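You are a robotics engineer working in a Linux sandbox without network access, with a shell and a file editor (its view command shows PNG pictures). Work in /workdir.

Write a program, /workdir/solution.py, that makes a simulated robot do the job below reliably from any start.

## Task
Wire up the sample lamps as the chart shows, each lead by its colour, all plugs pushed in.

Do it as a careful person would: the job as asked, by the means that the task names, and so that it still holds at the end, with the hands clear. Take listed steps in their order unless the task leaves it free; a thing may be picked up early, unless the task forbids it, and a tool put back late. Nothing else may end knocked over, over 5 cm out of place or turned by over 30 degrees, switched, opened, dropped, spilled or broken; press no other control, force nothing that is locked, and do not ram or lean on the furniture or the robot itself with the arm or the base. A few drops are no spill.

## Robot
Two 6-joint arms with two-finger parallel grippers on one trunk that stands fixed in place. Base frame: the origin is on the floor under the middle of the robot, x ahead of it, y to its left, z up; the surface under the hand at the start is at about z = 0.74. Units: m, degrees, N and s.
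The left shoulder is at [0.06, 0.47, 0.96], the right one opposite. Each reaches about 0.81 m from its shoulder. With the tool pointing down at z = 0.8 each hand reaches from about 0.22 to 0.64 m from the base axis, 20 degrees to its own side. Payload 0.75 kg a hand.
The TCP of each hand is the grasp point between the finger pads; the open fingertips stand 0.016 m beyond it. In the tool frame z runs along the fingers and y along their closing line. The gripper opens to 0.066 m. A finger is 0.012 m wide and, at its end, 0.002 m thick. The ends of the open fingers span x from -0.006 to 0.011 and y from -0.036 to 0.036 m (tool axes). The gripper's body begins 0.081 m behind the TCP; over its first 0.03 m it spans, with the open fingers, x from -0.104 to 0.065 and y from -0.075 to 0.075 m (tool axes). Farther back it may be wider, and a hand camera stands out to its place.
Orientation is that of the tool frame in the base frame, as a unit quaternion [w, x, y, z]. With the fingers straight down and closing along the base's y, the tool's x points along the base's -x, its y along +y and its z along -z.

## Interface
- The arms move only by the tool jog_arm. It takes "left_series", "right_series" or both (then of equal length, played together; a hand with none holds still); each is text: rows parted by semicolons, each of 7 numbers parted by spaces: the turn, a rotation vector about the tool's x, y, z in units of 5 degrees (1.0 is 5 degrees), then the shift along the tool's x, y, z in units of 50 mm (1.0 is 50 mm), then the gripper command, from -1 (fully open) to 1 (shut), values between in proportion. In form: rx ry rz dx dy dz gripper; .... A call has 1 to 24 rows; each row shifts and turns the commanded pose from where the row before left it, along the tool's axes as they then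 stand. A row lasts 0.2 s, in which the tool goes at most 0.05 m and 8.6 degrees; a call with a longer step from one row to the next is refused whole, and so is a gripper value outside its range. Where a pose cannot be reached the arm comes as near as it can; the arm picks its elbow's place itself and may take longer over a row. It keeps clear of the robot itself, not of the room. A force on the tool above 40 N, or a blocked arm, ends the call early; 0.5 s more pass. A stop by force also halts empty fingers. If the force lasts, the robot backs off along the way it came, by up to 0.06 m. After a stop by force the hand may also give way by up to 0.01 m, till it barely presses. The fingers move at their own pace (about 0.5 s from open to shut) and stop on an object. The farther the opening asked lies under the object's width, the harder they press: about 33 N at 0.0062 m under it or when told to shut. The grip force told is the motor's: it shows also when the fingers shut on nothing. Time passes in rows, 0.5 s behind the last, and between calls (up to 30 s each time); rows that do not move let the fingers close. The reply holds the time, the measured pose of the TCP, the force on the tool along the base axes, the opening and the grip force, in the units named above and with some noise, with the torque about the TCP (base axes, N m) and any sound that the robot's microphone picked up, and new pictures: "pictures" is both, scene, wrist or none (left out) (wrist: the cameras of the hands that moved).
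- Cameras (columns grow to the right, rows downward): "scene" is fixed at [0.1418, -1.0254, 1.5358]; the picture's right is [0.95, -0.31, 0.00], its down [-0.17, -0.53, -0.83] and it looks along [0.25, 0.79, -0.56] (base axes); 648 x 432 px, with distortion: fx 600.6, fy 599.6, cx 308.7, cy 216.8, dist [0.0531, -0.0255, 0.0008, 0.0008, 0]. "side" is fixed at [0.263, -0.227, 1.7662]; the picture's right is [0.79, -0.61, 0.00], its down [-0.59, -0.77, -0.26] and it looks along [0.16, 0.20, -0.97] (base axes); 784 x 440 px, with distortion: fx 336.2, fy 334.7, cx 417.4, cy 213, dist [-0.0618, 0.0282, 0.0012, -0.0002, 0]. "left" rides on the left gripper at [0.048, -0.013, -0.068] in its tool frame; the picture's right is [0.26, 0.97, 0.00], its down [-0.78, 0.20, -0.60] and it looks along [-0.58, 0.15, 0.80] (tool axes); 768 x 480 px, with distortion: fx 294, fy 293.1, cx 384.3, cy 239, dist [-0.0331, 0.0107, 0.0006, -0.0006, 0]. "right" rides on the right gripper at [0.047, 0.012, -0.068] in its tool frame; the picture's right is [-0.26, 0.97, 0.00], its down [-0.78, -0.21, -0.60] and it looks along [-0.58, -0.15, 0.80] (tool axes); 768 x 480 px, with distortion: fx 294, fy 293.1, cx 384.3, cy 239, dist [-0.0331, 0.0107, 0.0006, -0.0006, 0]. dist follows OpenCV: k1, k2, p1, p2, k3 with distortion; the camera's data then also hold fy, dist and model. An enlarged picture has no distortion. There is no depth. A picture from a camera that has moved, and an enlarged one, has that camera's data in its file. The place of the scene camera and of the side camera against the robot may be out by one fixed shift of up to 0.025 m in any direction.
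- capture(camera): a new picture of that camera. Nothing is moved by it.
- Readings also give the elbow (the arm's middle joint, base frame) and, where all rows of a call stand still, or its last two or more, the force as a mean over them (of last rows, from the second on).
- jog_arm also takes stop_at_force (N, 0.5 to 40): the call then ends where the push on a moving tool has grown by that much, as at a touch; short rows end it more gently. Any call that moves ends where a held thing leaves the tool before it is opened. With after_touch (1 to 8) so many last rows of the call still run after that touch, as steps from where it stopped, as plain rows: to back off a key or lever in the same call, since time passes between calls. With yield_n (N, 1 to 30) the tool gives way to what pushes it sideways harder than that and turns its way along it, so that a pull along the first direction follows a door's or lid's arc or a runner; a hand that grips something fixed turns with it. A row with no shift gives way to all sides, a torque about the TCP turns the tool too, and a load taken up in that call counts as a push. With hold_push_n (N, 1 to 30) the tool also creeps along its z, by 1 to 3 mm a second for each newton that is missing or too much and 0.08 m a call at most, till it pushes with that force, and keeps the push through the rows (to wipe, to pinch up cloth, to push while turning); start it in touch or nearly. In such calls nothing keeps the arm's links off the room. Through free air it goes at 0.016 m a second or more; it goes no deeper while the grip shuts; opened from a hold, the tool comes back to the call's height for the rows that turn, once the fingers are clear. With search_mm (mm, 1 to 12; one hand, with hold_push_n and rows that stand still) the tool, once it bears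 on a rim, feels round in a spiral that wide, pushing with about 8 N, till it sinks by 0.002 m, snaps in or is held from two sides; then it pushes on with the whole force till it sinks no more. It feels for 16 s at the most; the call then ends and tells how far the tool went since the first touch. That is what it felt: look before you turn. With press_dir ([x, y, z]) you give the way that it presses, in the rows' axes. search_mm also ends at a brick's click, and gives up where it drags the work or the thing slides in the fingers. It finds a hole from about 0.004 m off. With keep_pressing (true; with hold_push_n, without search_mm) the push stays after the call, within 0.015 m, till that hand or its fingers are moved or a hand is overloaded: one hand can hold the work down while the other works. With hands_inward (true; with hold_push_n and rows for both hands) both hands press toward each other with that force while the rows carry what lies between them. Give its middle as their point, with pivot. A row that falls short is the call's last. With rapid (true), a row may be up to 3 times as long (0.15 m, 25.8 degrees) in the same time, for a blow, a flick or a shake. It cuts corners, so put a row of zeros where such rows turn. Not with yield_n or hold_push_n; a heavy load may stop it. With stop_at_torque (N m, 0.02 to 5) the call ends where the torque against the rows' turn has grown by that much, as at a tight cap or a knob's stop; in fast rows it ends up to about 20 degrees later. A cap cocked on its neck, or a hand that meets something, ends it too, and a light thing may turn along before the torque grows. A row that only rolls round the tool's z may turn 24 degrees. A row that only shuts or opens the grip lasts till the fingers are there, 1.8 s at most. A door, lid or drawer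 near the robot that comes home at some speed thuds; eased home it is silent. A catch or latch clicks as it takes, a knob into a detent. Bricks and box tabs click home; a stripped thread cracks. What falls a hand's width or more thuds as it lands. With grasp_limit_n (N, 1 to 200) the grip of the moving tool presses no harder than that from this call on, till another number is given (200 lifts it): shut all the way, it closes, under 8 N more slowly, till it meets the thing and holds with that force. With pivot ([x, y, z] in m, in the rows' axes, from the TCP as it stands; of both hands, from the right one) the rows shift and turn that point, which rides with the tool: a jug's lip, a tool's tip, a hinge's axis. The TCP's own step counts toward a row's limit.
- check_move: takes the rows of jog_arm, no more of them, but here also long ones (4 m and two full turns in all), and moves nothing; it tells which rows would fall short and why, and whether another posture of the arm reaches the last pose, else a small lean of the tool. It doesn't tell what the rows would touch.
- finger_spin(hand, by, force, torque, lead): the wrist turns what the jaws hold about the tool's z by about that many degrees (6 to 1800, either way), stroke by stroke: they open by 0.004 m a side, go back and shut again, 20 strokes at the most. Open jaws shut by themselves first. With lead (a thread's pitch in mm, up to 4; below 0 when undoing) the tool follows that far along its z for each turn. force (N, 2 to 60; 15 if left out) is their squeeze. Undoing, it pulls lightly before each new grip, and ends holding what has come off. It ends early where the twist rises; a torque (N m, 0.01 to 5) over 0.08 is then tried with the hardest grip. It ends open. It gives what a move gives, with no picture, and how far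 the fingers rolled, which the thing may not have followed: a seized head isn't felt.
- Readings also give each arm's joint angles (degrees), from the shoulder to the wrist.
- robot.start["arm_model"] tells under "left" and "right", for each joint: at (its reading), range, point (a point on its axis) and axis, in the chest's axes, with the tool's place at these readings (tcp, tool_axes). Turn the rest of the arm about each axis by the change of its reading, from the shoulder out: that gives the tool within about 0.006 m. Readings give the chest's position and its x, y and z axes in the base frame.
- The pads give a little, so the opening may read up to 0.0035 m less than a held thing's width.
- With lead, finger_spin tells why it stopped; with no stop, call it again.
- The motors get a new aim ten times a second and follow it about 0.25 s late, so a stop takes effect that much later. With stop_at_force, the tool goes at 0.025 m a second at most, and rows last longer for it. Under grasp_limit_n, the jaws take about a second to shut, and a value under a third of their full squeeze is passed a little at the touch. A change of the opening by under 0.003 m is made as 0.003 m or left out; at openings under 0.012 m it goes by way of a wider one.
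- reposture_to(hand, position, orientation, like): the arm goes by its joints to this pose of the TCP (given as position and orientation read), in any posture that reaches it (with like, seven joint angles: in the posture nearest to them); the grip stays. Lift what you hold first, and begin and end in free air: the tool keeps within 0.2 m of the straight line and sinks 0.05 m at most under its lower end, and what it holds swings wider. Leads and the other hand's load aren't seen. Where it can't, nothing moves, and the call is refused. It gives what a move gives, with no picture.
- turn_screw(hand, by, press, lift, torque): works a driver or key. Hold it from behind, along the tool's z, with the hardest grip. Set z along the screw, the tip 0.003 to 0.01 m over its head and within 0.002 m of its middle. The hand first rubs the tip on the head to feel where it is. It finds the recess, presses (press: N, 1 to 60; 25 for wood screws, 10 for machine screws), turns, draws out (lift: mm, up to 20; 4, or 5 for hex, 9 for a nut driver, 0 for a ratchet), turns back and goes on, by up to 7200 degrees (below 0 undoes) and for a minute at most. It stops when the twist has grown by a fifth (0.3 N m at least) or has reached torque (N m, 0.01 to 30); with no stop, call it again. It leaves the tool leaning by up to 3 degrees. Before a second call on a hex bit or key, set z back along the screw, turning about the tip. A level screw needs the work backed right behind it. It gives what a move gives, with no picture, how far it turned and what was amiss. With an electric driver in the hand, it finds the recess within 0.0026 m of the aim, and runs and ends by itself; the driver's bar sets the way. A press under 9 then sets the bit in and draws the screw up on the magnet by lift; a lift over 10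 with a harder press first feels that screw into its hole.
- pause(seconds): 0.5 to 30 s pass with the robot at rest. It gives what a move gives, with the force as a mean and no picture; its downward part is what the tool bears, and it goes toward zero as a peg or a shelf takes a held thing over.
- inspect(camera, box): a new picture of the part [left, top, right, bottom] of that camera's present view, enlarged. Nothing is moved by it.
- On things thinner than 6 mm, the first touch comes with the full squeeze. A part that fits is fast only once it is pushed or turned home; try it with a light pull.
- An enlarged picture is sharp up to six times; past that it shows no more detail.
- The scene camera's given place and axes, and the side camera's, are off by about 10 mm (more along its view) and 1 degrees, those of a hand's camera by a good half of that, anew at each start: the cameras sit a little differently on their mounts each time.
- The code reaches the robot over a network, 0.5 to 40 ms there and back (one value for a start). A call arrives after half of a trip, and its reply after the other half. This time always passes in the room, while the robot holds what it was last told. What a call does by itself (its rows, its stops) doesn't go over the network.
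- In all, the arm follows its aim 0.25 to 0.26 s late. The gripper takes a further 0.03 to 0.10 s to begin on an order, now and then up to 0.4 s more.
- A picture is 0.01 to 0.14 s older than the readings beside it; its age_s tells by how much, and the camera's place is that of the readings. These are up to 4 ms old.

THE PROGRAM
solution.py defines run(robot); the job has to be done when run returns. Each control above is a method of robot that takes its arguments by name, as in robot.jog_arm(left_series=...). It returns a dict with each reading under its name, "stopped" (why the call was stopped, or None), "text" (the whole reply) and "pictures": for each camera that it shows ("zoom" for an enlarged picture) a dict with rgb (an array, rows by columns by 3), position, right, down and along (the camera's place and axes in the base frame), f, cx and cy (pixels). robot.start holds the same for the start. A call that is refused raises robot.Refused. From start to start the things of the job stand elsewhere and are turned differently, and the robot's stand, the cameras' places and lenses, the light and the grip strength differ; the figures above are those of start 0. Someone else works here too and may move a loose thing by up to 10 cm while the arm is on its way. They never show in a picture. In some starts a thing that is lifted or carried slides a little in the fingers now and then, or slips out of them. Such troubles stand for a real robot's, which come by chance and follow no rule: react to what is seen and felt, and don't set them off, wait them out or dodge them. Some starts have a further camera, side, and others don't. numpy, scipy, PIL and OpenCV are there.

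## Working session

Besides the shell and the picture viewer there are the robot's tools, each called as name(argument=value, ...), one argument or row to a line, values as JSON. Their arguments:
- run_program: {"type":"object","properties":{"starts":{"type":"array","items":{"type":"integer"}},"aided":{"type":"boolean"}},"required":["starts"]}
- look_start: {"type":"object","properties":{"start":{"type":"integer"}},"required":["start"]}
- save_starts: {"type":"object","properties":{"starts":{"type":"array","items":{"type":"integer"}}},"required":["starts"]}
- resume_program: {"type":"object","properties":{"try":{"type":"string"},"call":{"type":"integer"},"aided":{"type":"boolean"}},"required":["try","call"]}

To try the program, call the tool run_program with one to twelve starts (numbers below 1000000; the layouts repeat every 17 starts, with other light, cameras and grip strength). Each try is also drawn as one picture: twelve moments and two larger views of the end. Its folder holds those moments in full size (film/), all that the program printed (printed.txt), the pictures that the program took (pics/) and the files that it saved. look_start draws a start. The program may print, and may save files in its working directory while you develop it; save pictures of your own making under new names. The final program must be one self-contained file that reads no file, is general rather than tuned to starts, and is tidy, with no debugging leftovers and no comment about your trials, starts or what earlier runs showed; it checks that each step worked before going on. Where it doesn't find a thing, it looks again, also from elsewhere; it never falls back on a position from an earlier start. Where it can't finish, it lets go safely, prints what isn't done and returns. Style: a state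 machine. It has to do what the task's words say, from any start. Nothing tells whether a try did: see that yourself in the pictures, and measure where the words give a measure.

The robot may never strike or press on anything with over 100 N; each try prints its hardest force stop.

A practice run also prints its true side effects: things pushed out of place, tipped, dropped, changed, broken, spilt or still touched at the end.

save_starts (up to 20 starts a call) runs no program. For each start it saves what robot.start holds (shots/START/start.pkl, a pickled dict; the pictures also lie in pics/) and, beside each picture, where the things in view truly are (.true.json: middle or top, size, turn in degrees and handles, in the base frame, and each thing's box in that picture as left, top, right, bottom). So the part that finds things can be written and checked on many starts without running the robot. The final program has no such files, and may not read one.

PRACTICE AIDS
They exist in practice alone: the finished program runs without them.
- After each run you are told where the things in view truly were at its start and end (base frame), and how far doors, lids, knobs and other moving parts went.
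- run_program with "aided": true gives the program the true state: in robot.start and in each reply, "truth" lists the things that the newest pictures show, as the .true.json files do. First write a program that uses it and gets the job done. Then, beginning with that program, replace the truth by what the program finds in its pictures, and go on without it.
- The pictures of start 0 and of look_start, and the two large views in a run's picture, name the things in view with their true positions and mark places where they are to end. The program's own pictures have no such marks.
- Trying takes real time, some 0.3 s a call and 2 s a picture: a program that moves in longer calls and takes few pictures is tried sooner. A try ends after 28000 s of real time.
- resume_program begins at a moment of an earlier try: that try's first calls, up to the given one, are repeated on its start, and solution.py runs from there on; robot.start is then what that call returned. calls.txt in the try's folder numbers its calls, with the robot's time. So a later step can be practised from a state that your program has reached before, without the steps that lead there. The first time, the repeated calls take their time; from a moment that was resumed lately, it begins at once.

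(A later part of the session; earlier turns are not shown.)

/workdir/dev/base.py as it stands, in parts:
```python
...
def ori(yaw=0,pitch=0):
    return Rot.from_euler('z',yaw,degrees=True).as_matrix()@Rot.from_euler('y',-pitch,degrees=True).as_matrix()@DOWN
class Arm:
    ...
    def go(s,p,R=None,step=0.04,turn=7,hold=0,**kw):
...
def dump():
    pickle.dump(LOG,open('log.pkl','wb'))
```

```bash
cd /workdir && ls -R runs/003_start0 | head -80; cut -c1-260 runs/003_start0/printed.txt | head -130; head -5 runs/003_start0/calls.txt | cut -c1-300
```

```text
runs/003_start0:
calls.txt
film
film.png
log.pkl
pics
printed.txt
solution.py

runs/003_start0/film:
00_0s.png
01_5s.png
02_6s.png
03_12s.png
04_17s.png
05_22s.png
06_22s.png
07_27s.png
08_33s.png
09_39s.png
10_40s.png
11_40s.png

runs/003_start0/pics:
000_left.json
000_left.png
000_right.json
000_right.png
000_scene.json
000_scene.png
000_side.json
000_side.png
002_right.json
002_right.png
004_right.json
004_right.png
004_scene.json
004_scene.png
005_zoom.json
005_zoom.png
006_right.json
006_right.png
006_scene.json
006_scene.png
007_zoom.json
007_zoom.png
008_right.json
008_right.png
009_zoom.json
009_zoom.png
051_right.json
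051_right.png
052_left.json
052_left.png
054_left.json
054_left.png
054_scene.json
054_scene.png
/workdir/runs/003_start0 ['.link', 'solution.py', 'printed.txt', 'pics'] True ['Refused', 'start']
[{'name': 'red lead', 'centre': [0.329, 0.059, 0.742], 'corners': [[0.414, 0.086, 0.747], [0.384, 0.128, 0.747], [0.263, 0.036, 0.742], [0.285, 0.002, 0.742]], 'top_z': 0.747}, {'name': 'red plug', 'centre': [0.402, 0.14, 0.747], 'size': [0.014, 0.014, 0.048],
t=1.6 left cmd [0.3  0.36 1.05] err [ 0.1 -2.1  0.5] rot [-0.23  0.55 -0.04] F [4.5, -3.6, 4.4] gap 0.066 0.1 None
t=2.7 right cmd [ 0.33 -0.13  0.9 ] err [1.8 0.1 0.4] rot [-0.05  0.55 -0.36] F [4.5, 6.4, 0.3] gap 0.066 0.0 None
time_s: 2.7
left_position: [0.2998, 0.3591, 1.0493]
left_orientation: [0.169, 0.0, 0.986, -0.002]
left_wrist_force: [6.7, -5.3, 4.6]
left_ft_torque: [0.1, 0.31, 0.1]
left_finger_gap: 0.066
left_grasp_force: 0.0
left_joint angles: [32.5, -29.2, 0.0, 121.7, -10.7, 71.1, 34.5]
left_elbow: [-0.02, 0.521, 1.251]
right_position: [0.3318, -0.1299, 0.9004]
right_orientation: [0.169, 0.003, 0.986, -0.001]
right_wrist_force: [4.5, 6.4, 0.3]
right_ft_torque: [-0.13, 0.1, -0.1]
right_finger_gap: 0.066
right_grasp_force: 0.0
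right_joint angles: [58.9, 15.1, 0.0, 103.9, -21.1, 52.8, 70.9]
right_elbow: [0.13, -0.354, 1.234]
right joints allow a turn about the tool's z of: [100.0, -240.0]
chest position: [-0.0002, -0.0001, 0.96]
chest axes: [[1.0, 0.0, 0.0], [0.0, 1.0, 0.0], [0.0, 0.0, 1.0]]
t=3.9 right cmd [ 0.33 -0.13  0.9 ] err [ 2.1 -0.4 -0.9] rot [-0.09  0.19 -0.13] F [4.4, 7.1, 1.7] gap 0.066 0.1 None
time_s: 3.9
left_position: [0.2997, 0.3592, 1.0491]
left_orientation: [0.169, 0.0, 0.986, -0.002]
left_wrist_force: [4.4, -4.4, 4.2]
left_mean force: [5.1, -4.62, 3.98]
left_ft_torque: [0.12, 0.29, 0.08]
left_finger_gap: 0.066
left_grasp_force: 0.0
left_joint angles: [32.4, -29.2, 0.0, 121.8, -10.7, 71.1, 34.5]
left_elbow: [-0.02, 0.521, 1.251]
right_position: [0.3321, -0.1304, 0.8991]
right_orientation: [0.172, 0.001, 0.985, -0.001]
right_wrist_force: [4.4, 7.1, 1.7]
right_mean force: [4.57, 7.03, 1.19]
right_ft_torque: [-0.24, 0.17, -0.13]
right_finger_gap: 0.066
right_grasp_force: 0.1
right_joint angles: [59.0, 15.1, 0.0, 104.3, -21.6, 52.4, 71.1]
right_elbow: [0.13, -0.354, 1.234]
right joints allow a turn about the tool's z of: [100.0, -240.0]
chest position: [-0.0002, -0.0001, 0.96]
chest axes: [[1.0, 0.0, 0.0], [0.0, 1.0, 0.0], [0.0, 0.0, 1.0]]
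t=5.0 right cmd [ 0.4  -0.13  0.84] err [-3.4 -3.1  5. ] rot [ 0.15  0.19 -0.21] F [-7.1, -9.1, 2.1] gap 0.066 0.2 None
3.93 times; it has an f, cx and cy of its own {'position': array([ 0.3287, -0.12  ,  0.8924]), 'right': array([0.2445, 0.9652, 0.0924]), 'down': array([ 0.5263, -0.2122,  0.8234]), 'along': array([ 0.8144, -0.1528, -0.5599]), 'f': 1156.2, 'cx': 336.7, 'cy': 55
t=6.2 right cmd [ 0.4  -0.02  0.84] err [-1.2 -3.8  3.8] rot [0.22 0.09 0.06] F [-7.1, -13.0, 0.8] gap 0.066 0.1 None
2.47 times; it has an f, cx and cy of its own {'position': array([ 0.3238, -0.0101,  0.8791]), 'right': array([0.2211, 0.9663, 0.1319]), 'down': array([ 0.3734, -0.2089,  0.9038]), 'along': array([ 0.9009, -0.1506, -0.407 ]), 'f': 725.2, 'cx': 354.3, 'cy': 348
t=8.0 right cmd [ 0.4  -0.25  0.84] err [-0.1  2.3 -7.6] rot [-0.38  0.68 -0.34] F [7.1, 7.7, -4.7] gap 0.066 0.0 None
0.98 times; it has an f, cx and cy of its own {'position': array([ 0.3247, -0.2347,  0.8683]), 'right': array([0.2281, 0.9661, 0.1204]), 'down': array([ 0.3829, -0.2028,  0.9013]), 'along': array([ 0.8952, -0.1595, -0.4162]), 'f': 286.7, 'cx': 383.3, 'cy': 239
t=8.8 right cmd [ 0.4   -0.248  0.84 ] err [-0.4 -0.6 -7.5] rot [-0.3   0.68 -0.2 ] F [4.7, 5.2, -4.7] gap 0.066 0.1 None
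t=9.6 right cmd [ 0.4   -0.246  0.84 ] err [-1.5 -1.8 -7.6] rot [-0.33  0.82 -0.09] F [1.1, -0.5, -6.1] gap 0.066 0.0 None
t=10.3 right cmd [ 0.4   -0.244  0.84 ] err [-2.6 -2.5 -7.4] rot [-0.47  0.82 -0.01] F [-1.0, -1.5, -5.2] gap 0.066 0.1 None
t=11.0 right cmd [ 0.4   -0.242  0.84 ] err [-2.6 -3.  -6.5] rot [-0.47  0.82 -0.01] F [-1.9, -3.1, -4.7] gap 0.066 0.1 None
t=11.8 right cmd [ 0.4  -0.24  0.84] err [-2.  -2.2 -4.8] rot [-0.25  0.57  0.05] F [-2.6, -3.4, -3.2] gap 0.066 0.0 None
t=12.5 right cmd [ 0.4   -0.238  0.84 ] err [-1.4 -2.5 -3.5] rot [-0.08  0.45 -0.14] F [-2.2, -5.2, -2.1] gap 0.066 0.0 None
t=13.3 right cmd [ 0.4  -0.24  0.84] err [-1.2 -0.2 -3.3] rot [-0.08  0.45 -0.14] F [0.7, 0.9, -2.3] gap 0.066 0.0 None
t=14.0 right cmd [ 0.4   -0.242  0.84 ] err [-1.   1.7 -3.1] rot [-0.22  0.45 -0.06] F [3.1, 4.6, -2.9] gap 0.066 0.0 None
t=14.8 right cmd [ 0.4   -0.244  0.84 ] err [ 0.2  1.9 -2.9] rot [-0.05  0.45 -0.25] F [4.4, 6.5, -1.9] gap 0.066 0.1 None
t=15.5 right cmd [ 0.4   -0.246  0.84 ] err [ 0.2  1.9 -4. ] rot [-0.16  0.45 -0.28] F [6.3, 7.3, -3.4] gap 0.066 0.1 None
t=16.2 right cmd [ 0.4   -0.248  0.84 ] err [-0.6  1.4 -5.8] rot [-0.33  0.57 -0.09] F [7.1, 7.7, -4.1] gap 0.066 0.0 None
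t=17.0 right cmd [ 0.4  -0.25  0.84] err [-0.7  1.7 -6.8] rot [-0.47  0.68 -0.01] F [7.8, 8.4, -5.8] gap 0.066 0.1 None
t=17.7 right cmd [ 0.4   -0.25   0.842] err [-0.6  1.5 -7. ] rot [-0.25  0.57  0.05] F [6.7, 6.8, -5.4] gap 0.066 0.2 None
t=18.5 right cmd [ 0.4   -0.25   0.844] err [-1.4  1.8 -7.8] rot [-0.28  0.68  0.16] F [5.1, 4.0, -6.9] gap 0.066 0.0 None
t=19.2 right cmd [ 0.4   -0.25   0.846] err [-1.7  1.1 -7.7] rot [-0.28  0.68  0.16] F [5.5, 3.8, -6.7] gap 0.066 0.1 None
t=19.9 right cmd [ 0.4   -0.25   0.848] err [-2.4  0.8 -8.9] rot [-0.39  0.93  0.13] F [2.1, 2.2, -7.4] gap 0.066 0.0 None
t=20.7 right cmd [ 0.4  -0.25  0.85] err [-2.9  0.3 -9.3] rot [-0.5   1.04  0.1 ] F [2.9, 3.0, -7.5] gap 0.066 0.0 None
t=21.4 right cmd [ 0.4   -0.25   0.852] err [-3.3  0.  -8.8] rot [-0.5   1.04  0.1 ] F [1.7, 1.2, -6.7] gap 0.066 0.1 None
t=22.2 right cmd [ 0.4  -0.25  0.85] err [-2.9 -0.1 -6.4] rot [-0.5   0.93  0.1 ] F [2.8, 4.4, -4.8] gap 0.066 0.1 None
t=22.9 right cmd [ 0.4   -0.25   0.848] err [-1.8  0.4 -4.2] rot [-0.39  0.57  0.13] F [1.5, 3.6, -2.6] gap 0.066 0.0 None
t=23.6 right cmd [ 0.4   -0.25   0.846] err [-0.9  0.8 -1.6] rot [-0.22  0.34 -0.06] F [1.9, 3.8, -0.9] gap 0.066 0.1 None
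t=24.4 right cmd [ 0.4   -0.25   0.844] err [0.2 1.6 0.9] rot [ 0.11 -0.02  0.03] F [-0.3, 0.6, 0.4] gap 0.066 0.0 None
t=25.1 right cmd [ 0.4   -0.25   0.842] err [0.5 2.3 3.1] rot [ 0.25 -0.27 -0.05] F [-0.5, 0.7, 2.6] gap 0.066 0.0 None
t=25.9 right cmd [ 0.4  -0.25  0.84] err [1.5 3.1 5.7] rot [ 0.58 -0.49  0.04] F [-0.6, 1.5, 4.8] gap 0.066 0.0 None
t=26.6 right cmd [ 0.402 -0.25   0.84 ] err [0.6 2.1 5.7] rot [ 0.61 -0.49 -0.07] F [-3.2, -1.5, 3.6] gap 0.066 0.1 None
t=27.4 right cmd [ 0.404 -0.25   0.84 ] err [-1.5  1.   4.4] rot [ 0.47 -0.27  0.01] F [-6.2, -4.7, 3.3] gap 0.066 0.0 None
t=28.1 right cmd [ 0.406 -0.25   0.84 ] err [-2.3  0.   3. ] rot [ 0.25 -0.16 -0.05] F [-7.2, -5.3, 2.3] gap 0.066 0.1 None
t=28.8 right cmd [ 0.408 -0.25   0.84 ] err [-2.5  0.7  3.9] rot [ 0.47 -0.13  0.01] F [-8.6, -6.0, 3.0] gap 0.066 0.1 None
t=29.6 right cmd [ 0.41 -0.25  0.84] err [-2.8  0.2  4. ] rot [ 0.36 -0.13 -0.02] F [-8.1, -5.6, 2.2] gap 0.066 0.1 None
t=30.5 right cmd [ 0.412 -0.25   0.84 ] err [-2.7  0.   3.3] rot [ 0.22 -0.27  0.06] F [-8.4, -6.1, 2.6] gap 0.066 0.1 None
t=31.3 right cmd [ 0.41 -0.25  0.84] err [-0.   0.6  3.8] rot [ 0.39 -0.27 -0.13] F [-2.8, -3.2, 4.2] gap 0.066 0.0 None
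t=32.0 right cmd [ 0.408 -0.25   0.84 ] err [1.9 1.1 3.9] rot [ 0.53 -0.27 -0.21] F [0.4, -0.1, 2.4] gap 0.066 0.2 None
t=32.8 right cmd [ 0.406 -0.25   0.84 ] err [2.5 2.2 3.4] rot [ 0.64 -0.27 -0.18] F [3.9, 2.8, 1.0] gap 0.066 0.0 None
t=33.5 right cmd [ 0.404 -0.25   0.84 ] err [2.7 2.4 2.5] rot [ 0.53 -0.27 -0.21] F [4.1, 2.8, 0.9] gap 0.066 0.1 None
t=34.2 right cmd [ 0.402 -0.25   0.84 ] err [2.7 2.  1.3] rot [ 0.39 -0.13 -0.13] F [4.2, 2.5, 0.8] gap 0.066 0.0 None
t=35.0 right cmd [ 0.4  -0.25  0.84] err [ 2.6  2.2 -0.1] rot [ 0.25  0.09 -0.05] F [6.1, 4.6, -2.2] gap 0.066 0.0 None
t=36.7 right cmd [ 0.4  -0.25  0.84] err [ 1.8  2.4 -0.3] rot [ 0.25  0.09 -0.05] F [5.4, 2.7, -2.1] gap 0.0128 0.1 None
t=38.7 left cmd [0.4  0.22 0.84] err [-1.7  3.3  2.6] rot [-0.01  0.09  0.47] F [-4.9, 5.1, 1.7] gap 0.066 0.1 None
t=39.8 left cmd [0.4  0.1  0.84] err [-0.7  3.3  2. ] rot [-0.11  0.38 -0.04] F [-4.6, 8.2, 2.7] gap 0.066 0.1 None
{'stopped': None, 'text': 'left hand would fall short: row 2 (row 2: joint 2 at its end (1 is at the shoulder); short by 0.072 m and 0.0 degrees; no clear posture reaches the last pose from here)', 'left hand would fall short': 'row 2 (row 2: joint 2 at its en
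1 1.6 s jog_arm
2 2.7 s jog_arm
3 3.9 s jog_arm
4 5.0 s jog_arm
5 5.1 s inspect
```

View /workdir/runs/003_start0/film.png

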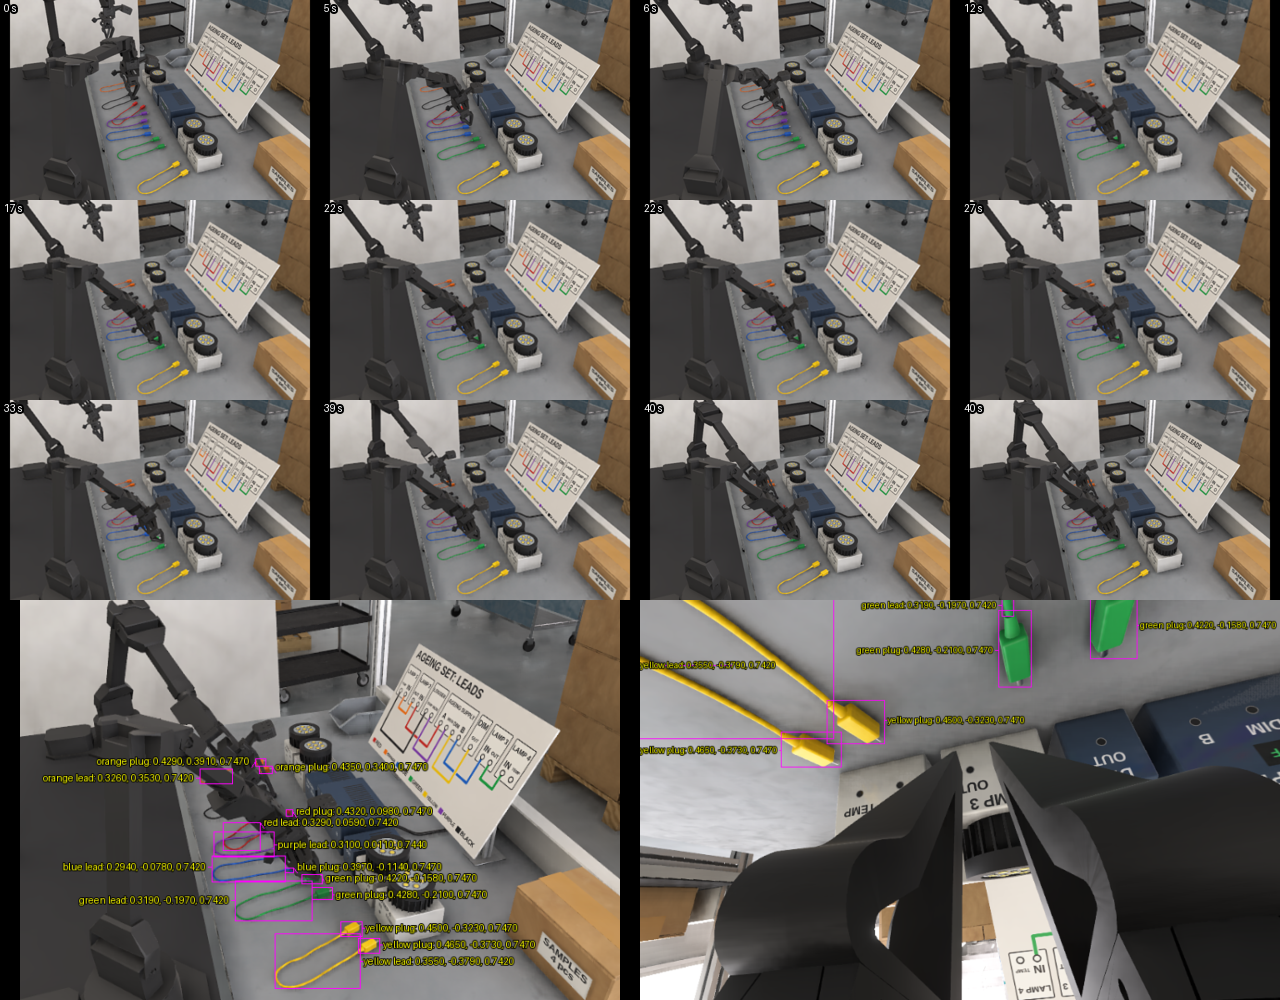

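```bash
cd /workdir && cat > dev/mont.py <<'EOF'
import sys,cv2,numpy as np,os
def mont(files,out,cols=2,rot=True,scale=1.0,label=True):
    ims=[]
    for f in files:
        im=cv2.imread(f) if isinstance(f,str) else f
        if rot and isinstance(f,str) and 'scene' not in f and 'side' not in f: im=im[::-1,::-1].copy()
        if scale!=1: im=cv2.resize(im,None,fx=scale,fy=scale,interpolation=cv2.INTER_AREA)
        if label and isinstance(f,str): cv2.putText(im,os.path.basename(f),(4,16),0,0.5,(0,255,255),1)
        ims.append(im)
    H=max(i.shape[0] for i in ims);W=max(i.shape[1] for i in ims)
    rows=(len(ims)+cols-1)//cols
    M=np.zeros((H*rows,W*cols,3),np.uint8)
    for k,i in enumerate(ims):
        M[k//cols*H:k//cols*H+i.shape[0],k%cols*W:k%cols*W+i.shape[1]]=i
    cv2.imwrite(out,M)
if __name__=='__main__':
    mont(sys.argv[4:],sys.argv[1],int(sys.argv[2]),scale=float(sys.argv[3]))
EOF
cd runs/003_start0/pics && python3 /workdir/dev/mont.py /workdir/v/a.png 2 1 004_right.png 005_zoom.png 006_right.png 007_zoom.png 052_left.png 054_left.png; cat 005_zoom.json 007_zoom.json 009_zoom.json; python3 -c "
import cv2
for f in ['005','007','009']: print(cv2.imread(f+'_zoom.png').shape)"
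```

```text
{"position": [0.3287, -0.12, 0.8924], "right": [0.2445, 0.9652, 0.0924], "down": [0.5263, -0.2122, 0.8234], "along": [0.8144, -0.1528, -0.5599], "f": 1156.2, "cx": 336.7, "cy": 555.0, "age_s": 0.069}{"position": [0.3238, -0.0101, 0.8791], "right": [0.2211, 0.9663, 0.1319], "down": [0.3734, -0.2089, 0.9038], "along": [0.9009, -0.1506, -0.407], "f": 725.2, "cx": 354.3, "cy": 348.1, "age_s": 0.07}{"position": [0.3247, -0.2347, 0.8683], "right": [0.2281, 0.9661, 0.1204], "down": [0.3829, -0.2028, 0.9013], "along": [0.8952, -0.1595, -0.4162], "f": 286.7, "cx": 383.3, "cy": 239.4, "age_s": 0.071}(480, 768, 3)
(480, 768, 3)
(480, 768, 3)
```

View /workdir/v/a.png

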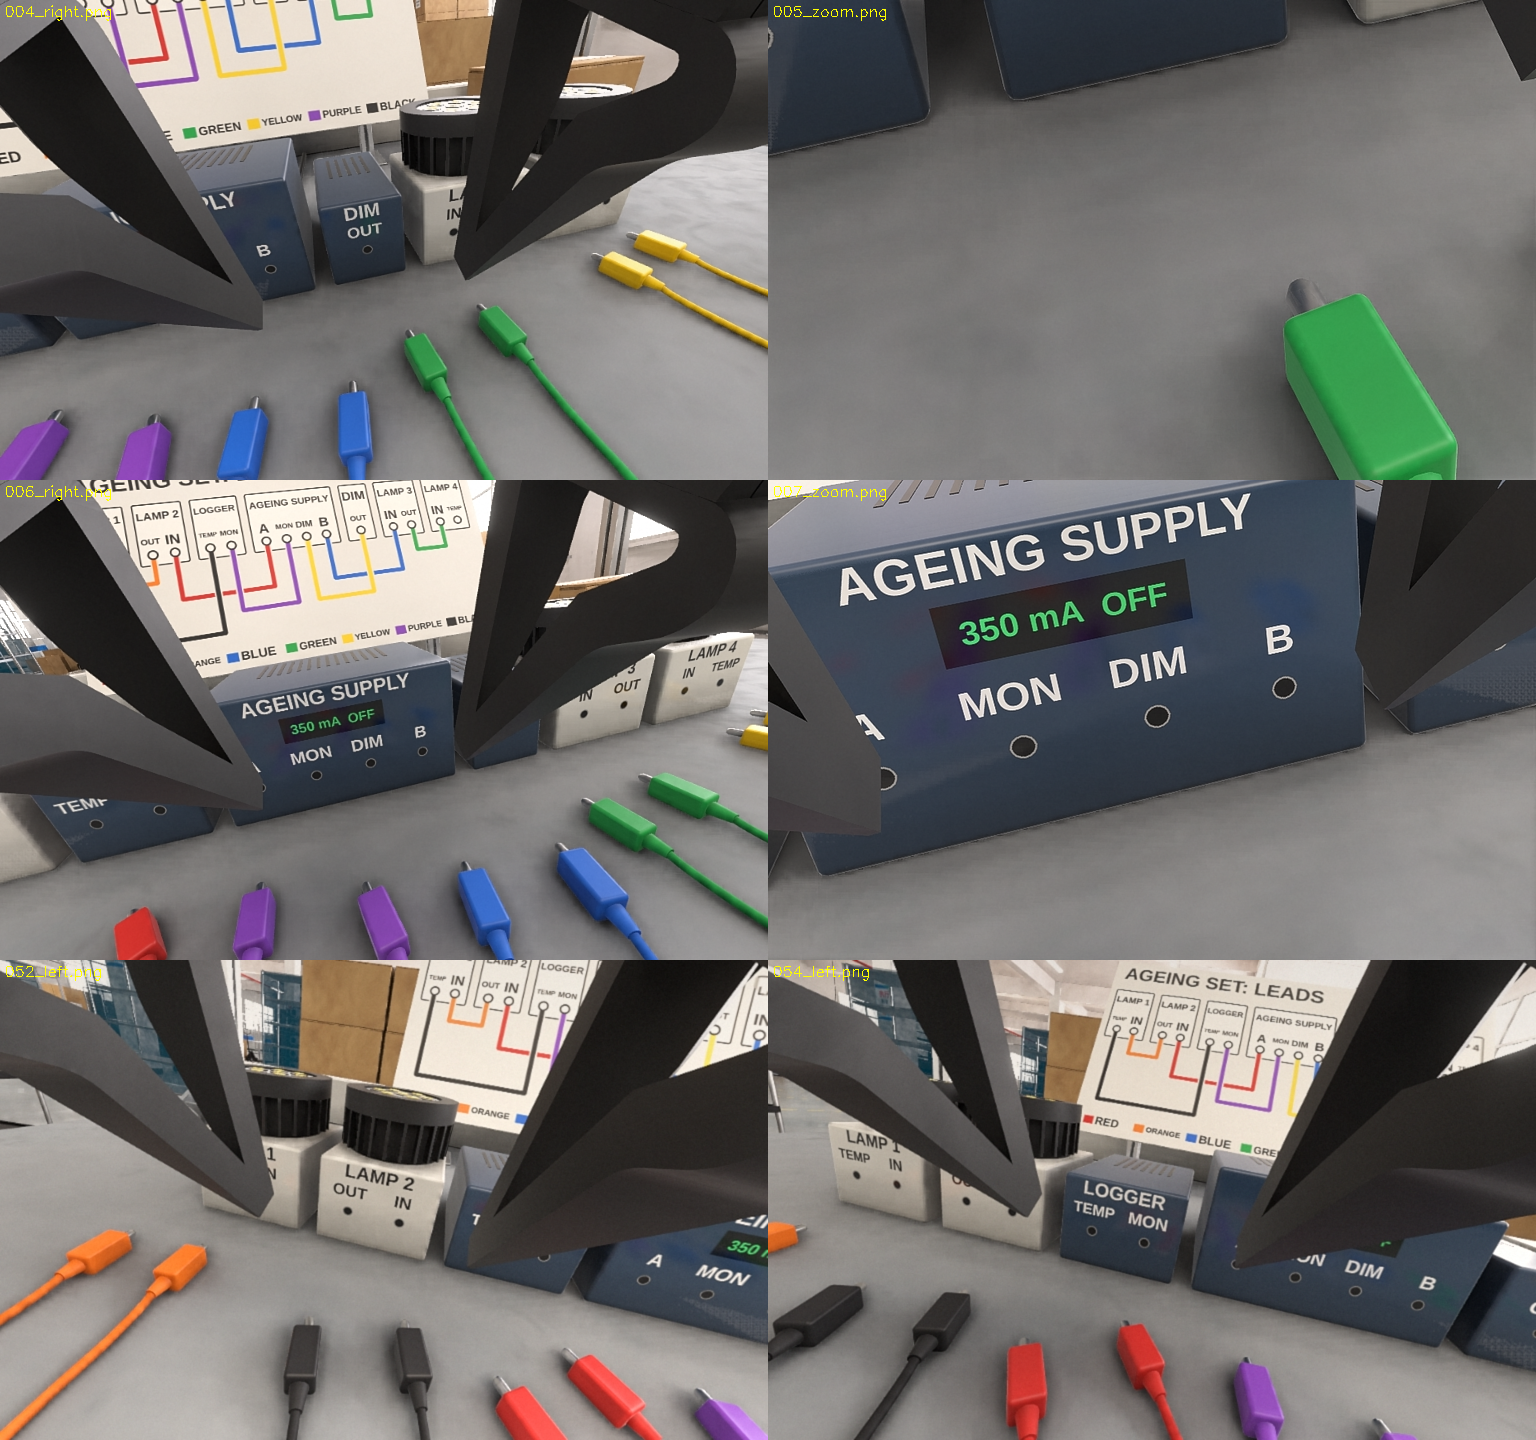

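```bash
cd /workdir && cat > dev/e2.py <<'EOF'
def run(robot):
    rng=np.random.default_rng(1)
    L=Arm(robot,'left');Rr=Arm(robot,'right')
    L.go([0.3,0.40,1.0],ori(0,20))
    for A,sg,other in ((Rr,-1,L),(L,1,Rr)):
        for i in range(34):
            y=sg*(-0.06+0.42*abs(((i/33*2)%2)-1 if False else (i%17)/16))
            z=rng.uniform(0.785,0.86) if i<17 else rng.uniform(0.80,0.95)
            x=rng.uniform(0.36,0.44) if i<17 else rng.uniform(0.30,0.42)
            yaw=rng.uniform(-25,25)-sg*15*(abs(y)>0.25)
            pitch=rng.uniform(15,32) if i<17 else rng.uniform(5,40)
            A.go([x,y,z],ori(yaw,pitch),hold=2,pictures='wrist')
        A.go([0.40,sg*0.1,0.82],ori(0,25),hold=2,pictures='wrist')
        for d in [(0,1,0),(0,0,1),(1,0,0)]:
            for s in (1,-1):
                A.go(np.array([0.40,sg*0.1,0.82])+0.025*s*np.array(d),step=0.01)
                A.go([0.40,sg*0.1,0.82],step=0.01,hold=2,pictures='wrist')
        for g in (-1,-0.5,0,0.3,0.6,1):
            A.g=g
            A.go(A.p,hold=4,pictures='wrist')
        A.g=-1
        A.go([0.3,sg*0.40,1.0],ori(0,20))
    dump()
EOF
cat dev/base.py dev/e2.py > solution.py
```

```text
(no output)
```

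run_program(
  starts=[0,1],
)

```text
start 0: the program ran to its end; ended at 184 s after 109 calls; force stops 0; side effects: none; picture: runs/004_start0/film.png
truly, at the start (base frame, m): red lead middle [0.329, 0.059, 0.742]; red plug middle [0.402, 0.14, 0.747], turned -56.0 degrees; red plug middle [0.432, 0.098, 0.747], turned -55.0 degrees; orange lead middle [0.326, 0.353, 0.742]; orange plug middle [0.429, 0.391, 0.747], turned -83.0 degrees; orange plug middle [0.435, 0.34, 0.747], turned -83.0 degrees; blue lead middle [0.294, -0.078, 0.742]; blue plug middle [0.403, -0.062, 0.747], turned -96.0 degrees; blue plug middle [0.397, -0.114, 0.747], turned -96.0 degrees; green lead middle [0.319, -0.197, 0.742]; green plug middle [0.422, -0.158, 0.747], turned -83.0 degrees; green plug middle [0.428, -0.21, 0.747], turned -83.0 degrees; yellow lead middle [0.355, -0.379, 0.742]; yellow plug middle [0.45, -0.323, 0.747], turned -73.0 degrees; yellow plug middle [0.465, -0.373, 0.747], turned -73.0 degrees; purple lead middle [0.31, 0.011, 0.744]
truly, at the end (base frame, m): red lead middle [0.329, 0.059, 0.742]; red plug middle [0.402, 0.14, 0.747], turned -56.0 degrees; red plug middle [0.432, 0.098, 0.747], turned -55.0 degrees; orange lead middle [0.326, 0.353, 0.742]; orange plug middle [0.429, 0.391, 0.747], turned -83.0 degrees; orange plug middle [0.435, 0.34, 0.747], turned -83.0 degrees; blue lead middle [0.294, -0.078, 0.742]; blue plug middle [0.403, -0.062, 0.747], turned -96.0 degrees; blue plug middle [0.397, -0.114, 0.747], turned -96.0 degrees; green lead middle [0.319, -0.197, 0.742]; green plug middle [0.422, -0.158, 0.747], turned -83.0 degrees; green plug middle [0.428, -0.21, 0.747], turned -83.0 degrees; yellow lead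 middle [0.355, -0.379, 0.742]; yellow plug middle [0.45, -0.323, 0.747], turned -73.0 degrees; yellow plug middle [0.465, -0.373, 0.747], turned -73.0 degrees; purple lead middle [0.31, 0.011, 0.744]
66 0.0 None
t=152.7 left cmd [0.3405 0.36   0.913 ] err [-4.2 18.1  3.5] rot [-0.91 -0.21 -0.57] F [-8.1, 0.8, -2.7] gap 0.066 0.0 None
t=155.2 left cmd [0.4  0.1  0.82] err [-4.  20.2  6.6] rot [-0.4  -0.07 -0.32] F [-5.2, 8.7, 0.9] gap 0.066 0.0 None
t=156.4 left cmd [0.4   0.125 0.82 ] err [-5.7 19.  -6. ] rot [ 0.91  0.87 -0.39] F [7.0, -9.8, -2.9] gap 0.066 0.0 None
t=157.9 left cmd [0.4  0.1  0.82] err [-3.3 20.6  6.7] rot [-0.37 -0.18 -0.43] F [-5.8, 9.6, 1.5] gap 0.066 0.0 None
t=159.1 left cmd [0.4   0.075 0.82 ] err [-3.1 20.6  6.6] rot [-0.29 -0.18 -0.3 ] F [-6.1, 10.0, 1.2] gap 0.066 0.0 None
t=160.6 left cmd [0.4  0.1  0.82] err [-6.  20.3 -7. ] rot [ 1.13  0.76 -0.34] F [6.0, -9.9, -3.6] gap 0.066 0.1 None
t=161.8 left cmd [0.4   0.1   0.845] err [ -7.6  22.  -11.1] rot [ 1.29  0.99 -0.54] F [-1.0, 0.7, -6.4] gap 0.066 0.0 None
t=163.3 left cmd [0.4  0.1  0.82] err [-2.7 16.2 10.2] rot [-0.51 -0.41 -0.35] F [1.1, -2.8, 4.4] gap 0.066 0.1 None
t=164.5 left cmd [0.4   0.1   0.795] err [-2.5 16.6 10.4] rot [-0.65 -0.41 -0.26] F [2.0, -2.0, 4.5] gap 0.066 0.1 None
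t=166.0 left cmd [0.4  0.1  0.82] err [-6.8 21.9 -9.1] rot [ 1.04  0.76 -0.47] F [2.3, -1.2, -5.5] gap 0.066 0.1 None
t=167.2 left cmd [0.425 0.1   0.82 ] err [-5.1 18.3  7. ] rot [-0.37 -0.18 -0.43] F [-6.8, 8.1, 1.5] gap 0.066 0.1 None
t=168.7 left cmd [0.4  0.1  0.82] err [-3.9 22.1 -7.4] rot [ 1.08  0.76 -0.11] F [7.7, -8.8, -4.9] gap 0.066 0.2 None
t=169.9 left cmd [0.375 0.1   0.82 ] err [-3.2 22.2 -6.2] rot [ 1.11  0.63 -0.22] F [5.5, -9.3, -3.6] gap 0.066 0.1 None
t=171.4 left cmd [0.4  0.1  0.82] err [-5.6 18.7  6.5] rot [-0.24 -0.18 -0.52] F [-6.5, 7.8, 2.1] gap 0.066 0.1 None
t=173.0 left cmd [0.4  0.1  0.82] err [-5.3 18.4  6.7] rot [-0.26 -0.18 -0.41] F [-5.2, 6.8, 1.9] gap 0.066 0.1 None
t=174.7 left cmd [0.4  0.1  0.82] err [-4.6 18.7  6.9] rot [-0.26 -0.18 -0.41] F [-2.3, 3.4, 2.0] gap 0.05 0.1 None
t=176.5 left cmd [0.4  0.1  0.82] err [-4.1 18.7  7. ] rot [-0.26 -0.29 -0.41] F [-2.0, 1.4, 2.5] gap 0.033 0.1 None
t=178.2 left cmd [0.4  0.1  0.82] err [-4.5 18.4  6.8] rot [-0.4  -0.07 -0.32] F [-5.4, 7.8, 1.9] gap 0.023 0.0 None
t=179.8 left cmd [0.4  0.1  0.82] err [-3.9 18.6  6.7] rot [-0.37 -0.29 -0.43] F [-2.1, 2.1, 2.6] gap 0.013 0.0 None
t=181.5 left cmd [0.4  0.1  0.82] err [-4.3 18.3  6.4] rot [-0.49 -0.07 -0.46] F [-4.0, 4.6, 1.5] gap 0.0 25.7 None
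t=184.1 left cmd [0.3 0.4 1. ] err [-0.8 18.4 -0.3] rot [-0.6   0.08 -0.57] F [4.4, -1.1, -1.5] gap 0.066 0.0 None

start 1: the program ran to its end; ended at 181 s after 109 calls; force stops 0; side effects: none; picture: runs/004_start1/film.png
truly, at the start (base frame, m): red lead middle [0.285, 0.088, 0.742]; red plug middle [0.392, 0.112, 0.747], turned -91.0 degrees; red plug middle [0.391, 0.06, 0.747], turned -91.0 degrees; orange lead middle [0.348, 0.371, 0.742]; orange plug middle [0.458, 0.374, 0.747], turned -102.0 degrees; orange plug middle [0.447, 0.323, 0.747], turned -103.0 degrees; blue lead middle [0.313, -0.049, 0.742]; blue plug middle [0.419, -0.081, 0.747], turned -121.0 degrees; blue plug middle [0.391, -0.125, 0.747], turned -118.0 degrees; green lead middle [0.304, -0.217, 0.742]; green plug middle [0.41, -0.19, 0.747], turned -89.0 degrees; green plug middle [0.411, -0.242, 0.747], turned -89.0 degrees; yellow lead middle [0.359, -0.372, 0.742]; yellow plug middle [0.467, -0.351, 0.747], turned -93.0 degrees; yellow plug middle [0.465, -0.403, 0.747], turned -93.0 degrees; purple lead middle [0.297, -0.011, 0.744]
truly, at the end (base frame, m): red lead middle [0.285, 0.088, 0.742]; red plug middle [0.392, 0.112, 0.747], turned -91.0 degrees; red plug middle [0.391, 0.06, 0.747], turned -91.0 degrees; orange lead middle [0.348, 0.371, 0.742]; orange plug middle [0.458, 0.374, 0.747], turned -102.0 degrees; orange plug middle [0.447, 0.323, 0.747], turned -103.0 degrees; blue lead middle [0.313, -0.049, 0.742]; blue plug middle [0.419, -0.081, 0.747], turned -121.0 degrees; blue plug middle [0.391, -0.125, 0.747], turned -118.0 degrees; green lead middle [0.304, -0.217, 0.742]; green plug middle [0.41, -0.19, 0.747], turned -89.0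 degrees; green plug middle [0.411, -0.242, 0.747], turned -89.0 degrees; yellow lead middle [0.359, -0.372, 0.742]; yellow plug middle [0.467, -0.351, 0.747], turned -93.0 degrees; yellow plug middle [0.465, -0.403, 0.747], turned -93.0 degrees; purple lead middle [0.297, -0.011, 0.744]
6 0.2 None
t=150.3 left cmd [0.3405 0.36   0.913 ] err [-3.9 23.4  3.4] rot [-0.73 -0.39 -0.53] F [-8.7, 3.0, -3.4] gap 0.066 0.1 None
t=152.8 left cmd [0.4  0.1  0.82] err [-4.1 26.2  6.4] rot [-0.35 -0.41 -0.55] F [-5.4, 9.2, 1.6] gap 0.066 0.1 None
t=154.0 left cmd [0.4   0.125 0.82 ] err [-5.6 22.3 -6.6] rot [ 0.76  0.4  -0.77] F [6.7, -9.8, -4.4] gap 0.066 0.1 None
t=155.5 left cmd [0.4  0.1  0.82] err [-3.6 24.8  6.4] rot [-0.41 -0.54 -0.8 ] F [-4.5, 10.3, 1.8] gap 0.066 0.1 None
t=156.6 left cmd [0.4   0.075 0.82 ] err [-3.8 25.7  7.4] rot [-0.37 -0.41 -0.43] F [-6.2, 9.4, 1.4] gap 0.066 0.1 None
t=158.1 left cmd [0.4  0.1  0.82] err [-5.  22.8 -6.7] rot [ 0.8   0.51 -0.41] F [6.5, -9.6, -4.1] gap 0.066 0.1 None
t=159.2 left cmd [0.4   0.1   0.845] err [ -6.6  25.8 -10.5] rot [ 1.2   0.76 -0.67] F [0.0, -1.9, -5.9] gap 0.066 0.1 None
t=160.8 left cmd [0.4  0.1  0.82] err [-2.2 20.1 11.3] rot [-0.8  -0.65 -0.65] F [0.5, -1.1, 4.2] gap 0.066 0.0 None
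t=161.9 left cmd [0.4   0.1   0.795] err [-2.6 20.6 12.3] rot [-0.82 -0.65 -0.53] F [1.0, -2.9, 4.7] gap 0.066 0.1 None
t=163.4 left cmd [0.4  0.1  0.82] err [-7.3 26.8 -8. ] rot [ 1.07  0.65 -0.58] F [2.0, -1.7, -6.3] gap 0.066 0.1 None
t=164.5 left cmd [0.425 0.1   0.82 ] err [-4.5 22.1  8.5] rot [-0.32 -0.43 -0.66] F [-6.6, 8.9, 2.6] gap 0.066 0.0 None
t=166.1 left cmd [0.4  0.1  0.82] err [-2.3 25.6 -6.1] rot [ 0.91  0.51 -0.39] F [8.0, -9.8, -4.4] gap 0.066 0.1 None
t=167.2 left cmd [0.375 0.1   0.82 ] err [-3.5 24.7 -5.3] rot [ 0.88  0.4  -0.27] F [7.1, -9.9, -3.8] gap 0.066 0.1 None
t=168.7 left cmd [0.4  0.1  0.82] err [-5.3 23.7  7.2] rot [-0.32 -0.43 -0.66] F [-7.7, 9.1, 2.5] gap 0.066 0.0 None
t=170.2 left cmd [0.4  0.1  0.82] err [-4.9 23.4  7.5] rot [-0.32 -0.43 -0.66] F [-6.0, 6.8, 1.6] gap 0.066 0.0 None
t=171.9 left cmd [0.4  0.1  0.82] err [-4.5 23.   7.6] rot [-0.3  -0.29 -0.77] F [-6.7, 9.2, 0.5] gap 0.05 0.0 None
t=173.7 left cmd [0.4  0.1  0.82] err [-3.7 22.8  8.1] rot [-0.4  -0.54 -0.32] F [-4.4, 6.2, 2.0] gap 0.033 0.2 None
t=175.2 left cmd [0.4  0.1  0.82] err [-3.9 22.6  8. ] rot [-0.53 -0.41 -0.24] F [-3.0, 4.4, 0.9] gap 0.023 0.2 None
t=176.9 left cmd [0.4  0.1  0.82] err [-4.  22.4  7.9] rot [-0.51 -0.18 -0.35] F [-6.1, 7.5, 0.8] gap 0.013 0.1 None
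t=178.7 left cmd [0.4  0.1  0.82] err [-3.3 22.2  8.2] rot [-0.49 -0.54 -0.46] F [0.4, -0.6, 2.9] gap 0.0 26.1 None
t=181.2 left cmd [0.3 0.4 1. ] err [-0.2 20.9 -1.9] rot [-0.52 -0.17 -1.02] F [4.7, -2.9, -0.3] gap 0.0658 0.0 None
```

```bash
ls /workdir/runs
```

```text
002_start9
003_start0
004_start0
004_start1
```

```bash
cd /workdir && grep left runs/004_start0/printed.txt | cut -c1-125 | head -22; python3 - <<'EOF'
import pickle
L=pickle.load(open('/workdir/runs/004_start0/log.pkl','rb'))
keys=set(L[0][4])
for i,e in enumerate(L):
    k=set(e[4])-keys
    k={a for a in k if 'mean' not in a and 'allow' not in a}
    if k: print(i,e[1],e[2],{a:e[4][a] for a in k}, e[4][e[1]+'_joint angles'])
EOF
```

```text
t=2.0 left cmd [0.3 0.4 1. ] err [ 0.4 -2.2 -0.4] rot [-0.09  0.66 -0.13] F [5.5, -2.8, 3.4] gap 0.066 0.1 None
t=94.0 left cmd [ 0.4334 -0.06    0.8298] err [-3.  15.6  7.4] rot [-0.06 -0.11 -0.13] F [-3.5, 7.4, 1.0] gap 0.066 0.1 None
t=95.7 left cmd [ 0.3991 -0.0338  0.7908] err [-10.   23.6 -18.1] rot [ 2.27  1.33 -0.2 ] F [-0.7, -0.9, -3.9] gap 0.066 0.0 
t=97.1 left cmd [ 0.4228 -0.0075  0.823 ] err [ -6.9  17.9 -12.9] rot [ 1.52  1.09 -0.64] F [8.5, -14.1, -4.1] gap 0.066 0.1 
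t=99.0 left cmd [0.3719 0.0188 0.8244] err [ -4.7  21.8 -13. ] rot [ 1.87  0.83 -0.78] F [0.0, 1.5, -5.7] gap 0.066 0.1 None
t=101.4 left cmd [0.4278 0.045  0.8071] err [-6.6 18.  -9.4] rot [ 1.37  0.86 -0.25] F [6.9, -10.9, -4.7] gap 0.066 0.1 None
t=102.7 left cmd [0.3914 0.0713 0.7991] err [-3.9 19.7 -6.9] rot [ 1.39  0.81 -0.15] F [6.7, -9.3, -4.6] gap 0.066 0.0 None
t=104.3 left cmd [0.438  0.0975 0.8143] err [-5.4 14.9  7.1] rot [-0.32 -0.1  -0.45] F [-7.1, 8.9, 2.2] gap 0.066 0.1 None
t=105.7 left cmd [0.3847 0.1237 0.8241] err [-3.  17.6 -4.4] rot [ 0.89  0.66 -0.01] F [5.5, -8.1, -5.0] gap 0.066 0.1 None
t=107.2 left cmd [0.4391 0.15   0.8001] err [-5.  14.   6.9] rot [-0.35  0.11 -0.49] F [-7.7, 7.7, 1.1] gap 0.066 0.2 None
t=108.8 left cmd [0.3905 0.1762 0.8331] err [-3.1 18.2 -4. ] rot [0.49 0.67 0.4 ] F [7.2, -7.9, -3.2] gap 0.066 0.1 None
t=110.7 left cmd [0.3995 0.2025 0.7863] err [-4.  14.3  7.3] rot [-0.24 -0.04 -0.8 ] F [-6.4, 6.8, 2.0] gap 0.066 0.0 None
t=112.8 left cmd [0.3954 0.2288 0.8411] err [-3.8 15.1 -0.6] rot [ 0.15  0.81 -0.1 ] F [6.1, -7.2, -3.6] gap 0.066 0.0 None
t=114.6 left cmd [0.3843 0.255  0.7863] err [-3.4 14.3  7.6] rot [-0.41 -0.11 -0.71] F [-6.5, 5.1, 1.8] gap 0.066 0.1 None
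t=116.0 left cmd [0.4085 0.2812 0.8487] err [-4.1 14.3  0.1] rot [-0.    0.76 -0.3 ] F [6.8, -6.9, -2.8] gap 0.066 0.0 None
t=118.1 left cmd [0.4209 0.3075 0.8122] err [-3.8 13.5  6.9] rot [-0.76  0.1  -0.43] F [-6.8, 1.2, 2.7] gap 0.066 0.1 None
t=119.2 left cmd [0.3982 0.3337 0.8129] err [-1.4 13.6 -1.1] rot [-0.58  0.9  -0.59] F [7.7, -3.4, -6.9] gap 0.066 0.1 None
t=121.2 left cmd [0.391  0.36   0.8272] err [-1.5 14.9  0.4] rot [-0.77  0.58 -0.34] F [7.3, -0.9, -6.0] gap 0.066 0.1 None
t=124.2 left cmd [ 0.3879 -0.06    0.9292] err [-3.  21.7  3.3] rot [ 0.26  0.   -0.08] F [-5.5, 11.9, -0.6] gap 0.066 0.0 No
t=126.4 left cmd [ 0.3302 -0.0338  0.9174] err [-3.2 20.6 -9.8] rot [ 1.44  0.53 -0.29] F [4.5, -12.1, -2.4] gap 0.066 0.1 No
t=128.1 left cmd [ 0.3929 -0.0075  0.881 ] err [-5.4 18.8  6.7] rot [-0.07  0.17 -0.65] F [-6.4, 14.0, -1.8] gap 0.066 0.0 No
t=129.7 left cmd [0.3224 0.0188 0.8051] err [-2.4 19.8  2.8] rot [ 0.28 -0.27 -0.34] F [3.4, -6.7, 1.2] gap 0.066 0.2 None
1 right [0.4360371  0.06       0.82338662] {'right hand out of reach, approached as far as the arm can': 'row 7 (row 7: joint 2 at its end (1 is at the shoulder); short by 0.03 m and 4.0 degrees)'} [62.7, 69.7, 0.0, 17.0, -27.0, 87.7, 78.4]
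18 right [0.4156405  0.06       0.92075822] {'right hand out of reach, approached as far as the arm can': 'row 11 (row 11: the arm is stretched; short by 0.019 m and 1.0 degrees)'} [60.3, 60.5, 0.0, 15.8, -18.3, 98.6, 71.7]
55 left [ 0.43341538 -0.06        0.82977408] {'left hand out of reach, approached as far as the arm can': 'row 13 (row 13: joint 2 at its end (1 is at the shoulder); short by 0.017 m and 0.0 degrees)'} [61.0, 71.3, 0.0, 14.8, -22.1, 85.8, 70.4]
72 left [ 0.3878833 -0.06       0.92919  ] {'left hand out of reach, approached as far as the arm can': 'row 11 (row 11: the arm is stretched; short by 0.003 m and 0.0 degrees)'} [62.0, 59.9, 0.0, 17.3, -14.1, 96.8, 64.5]
```

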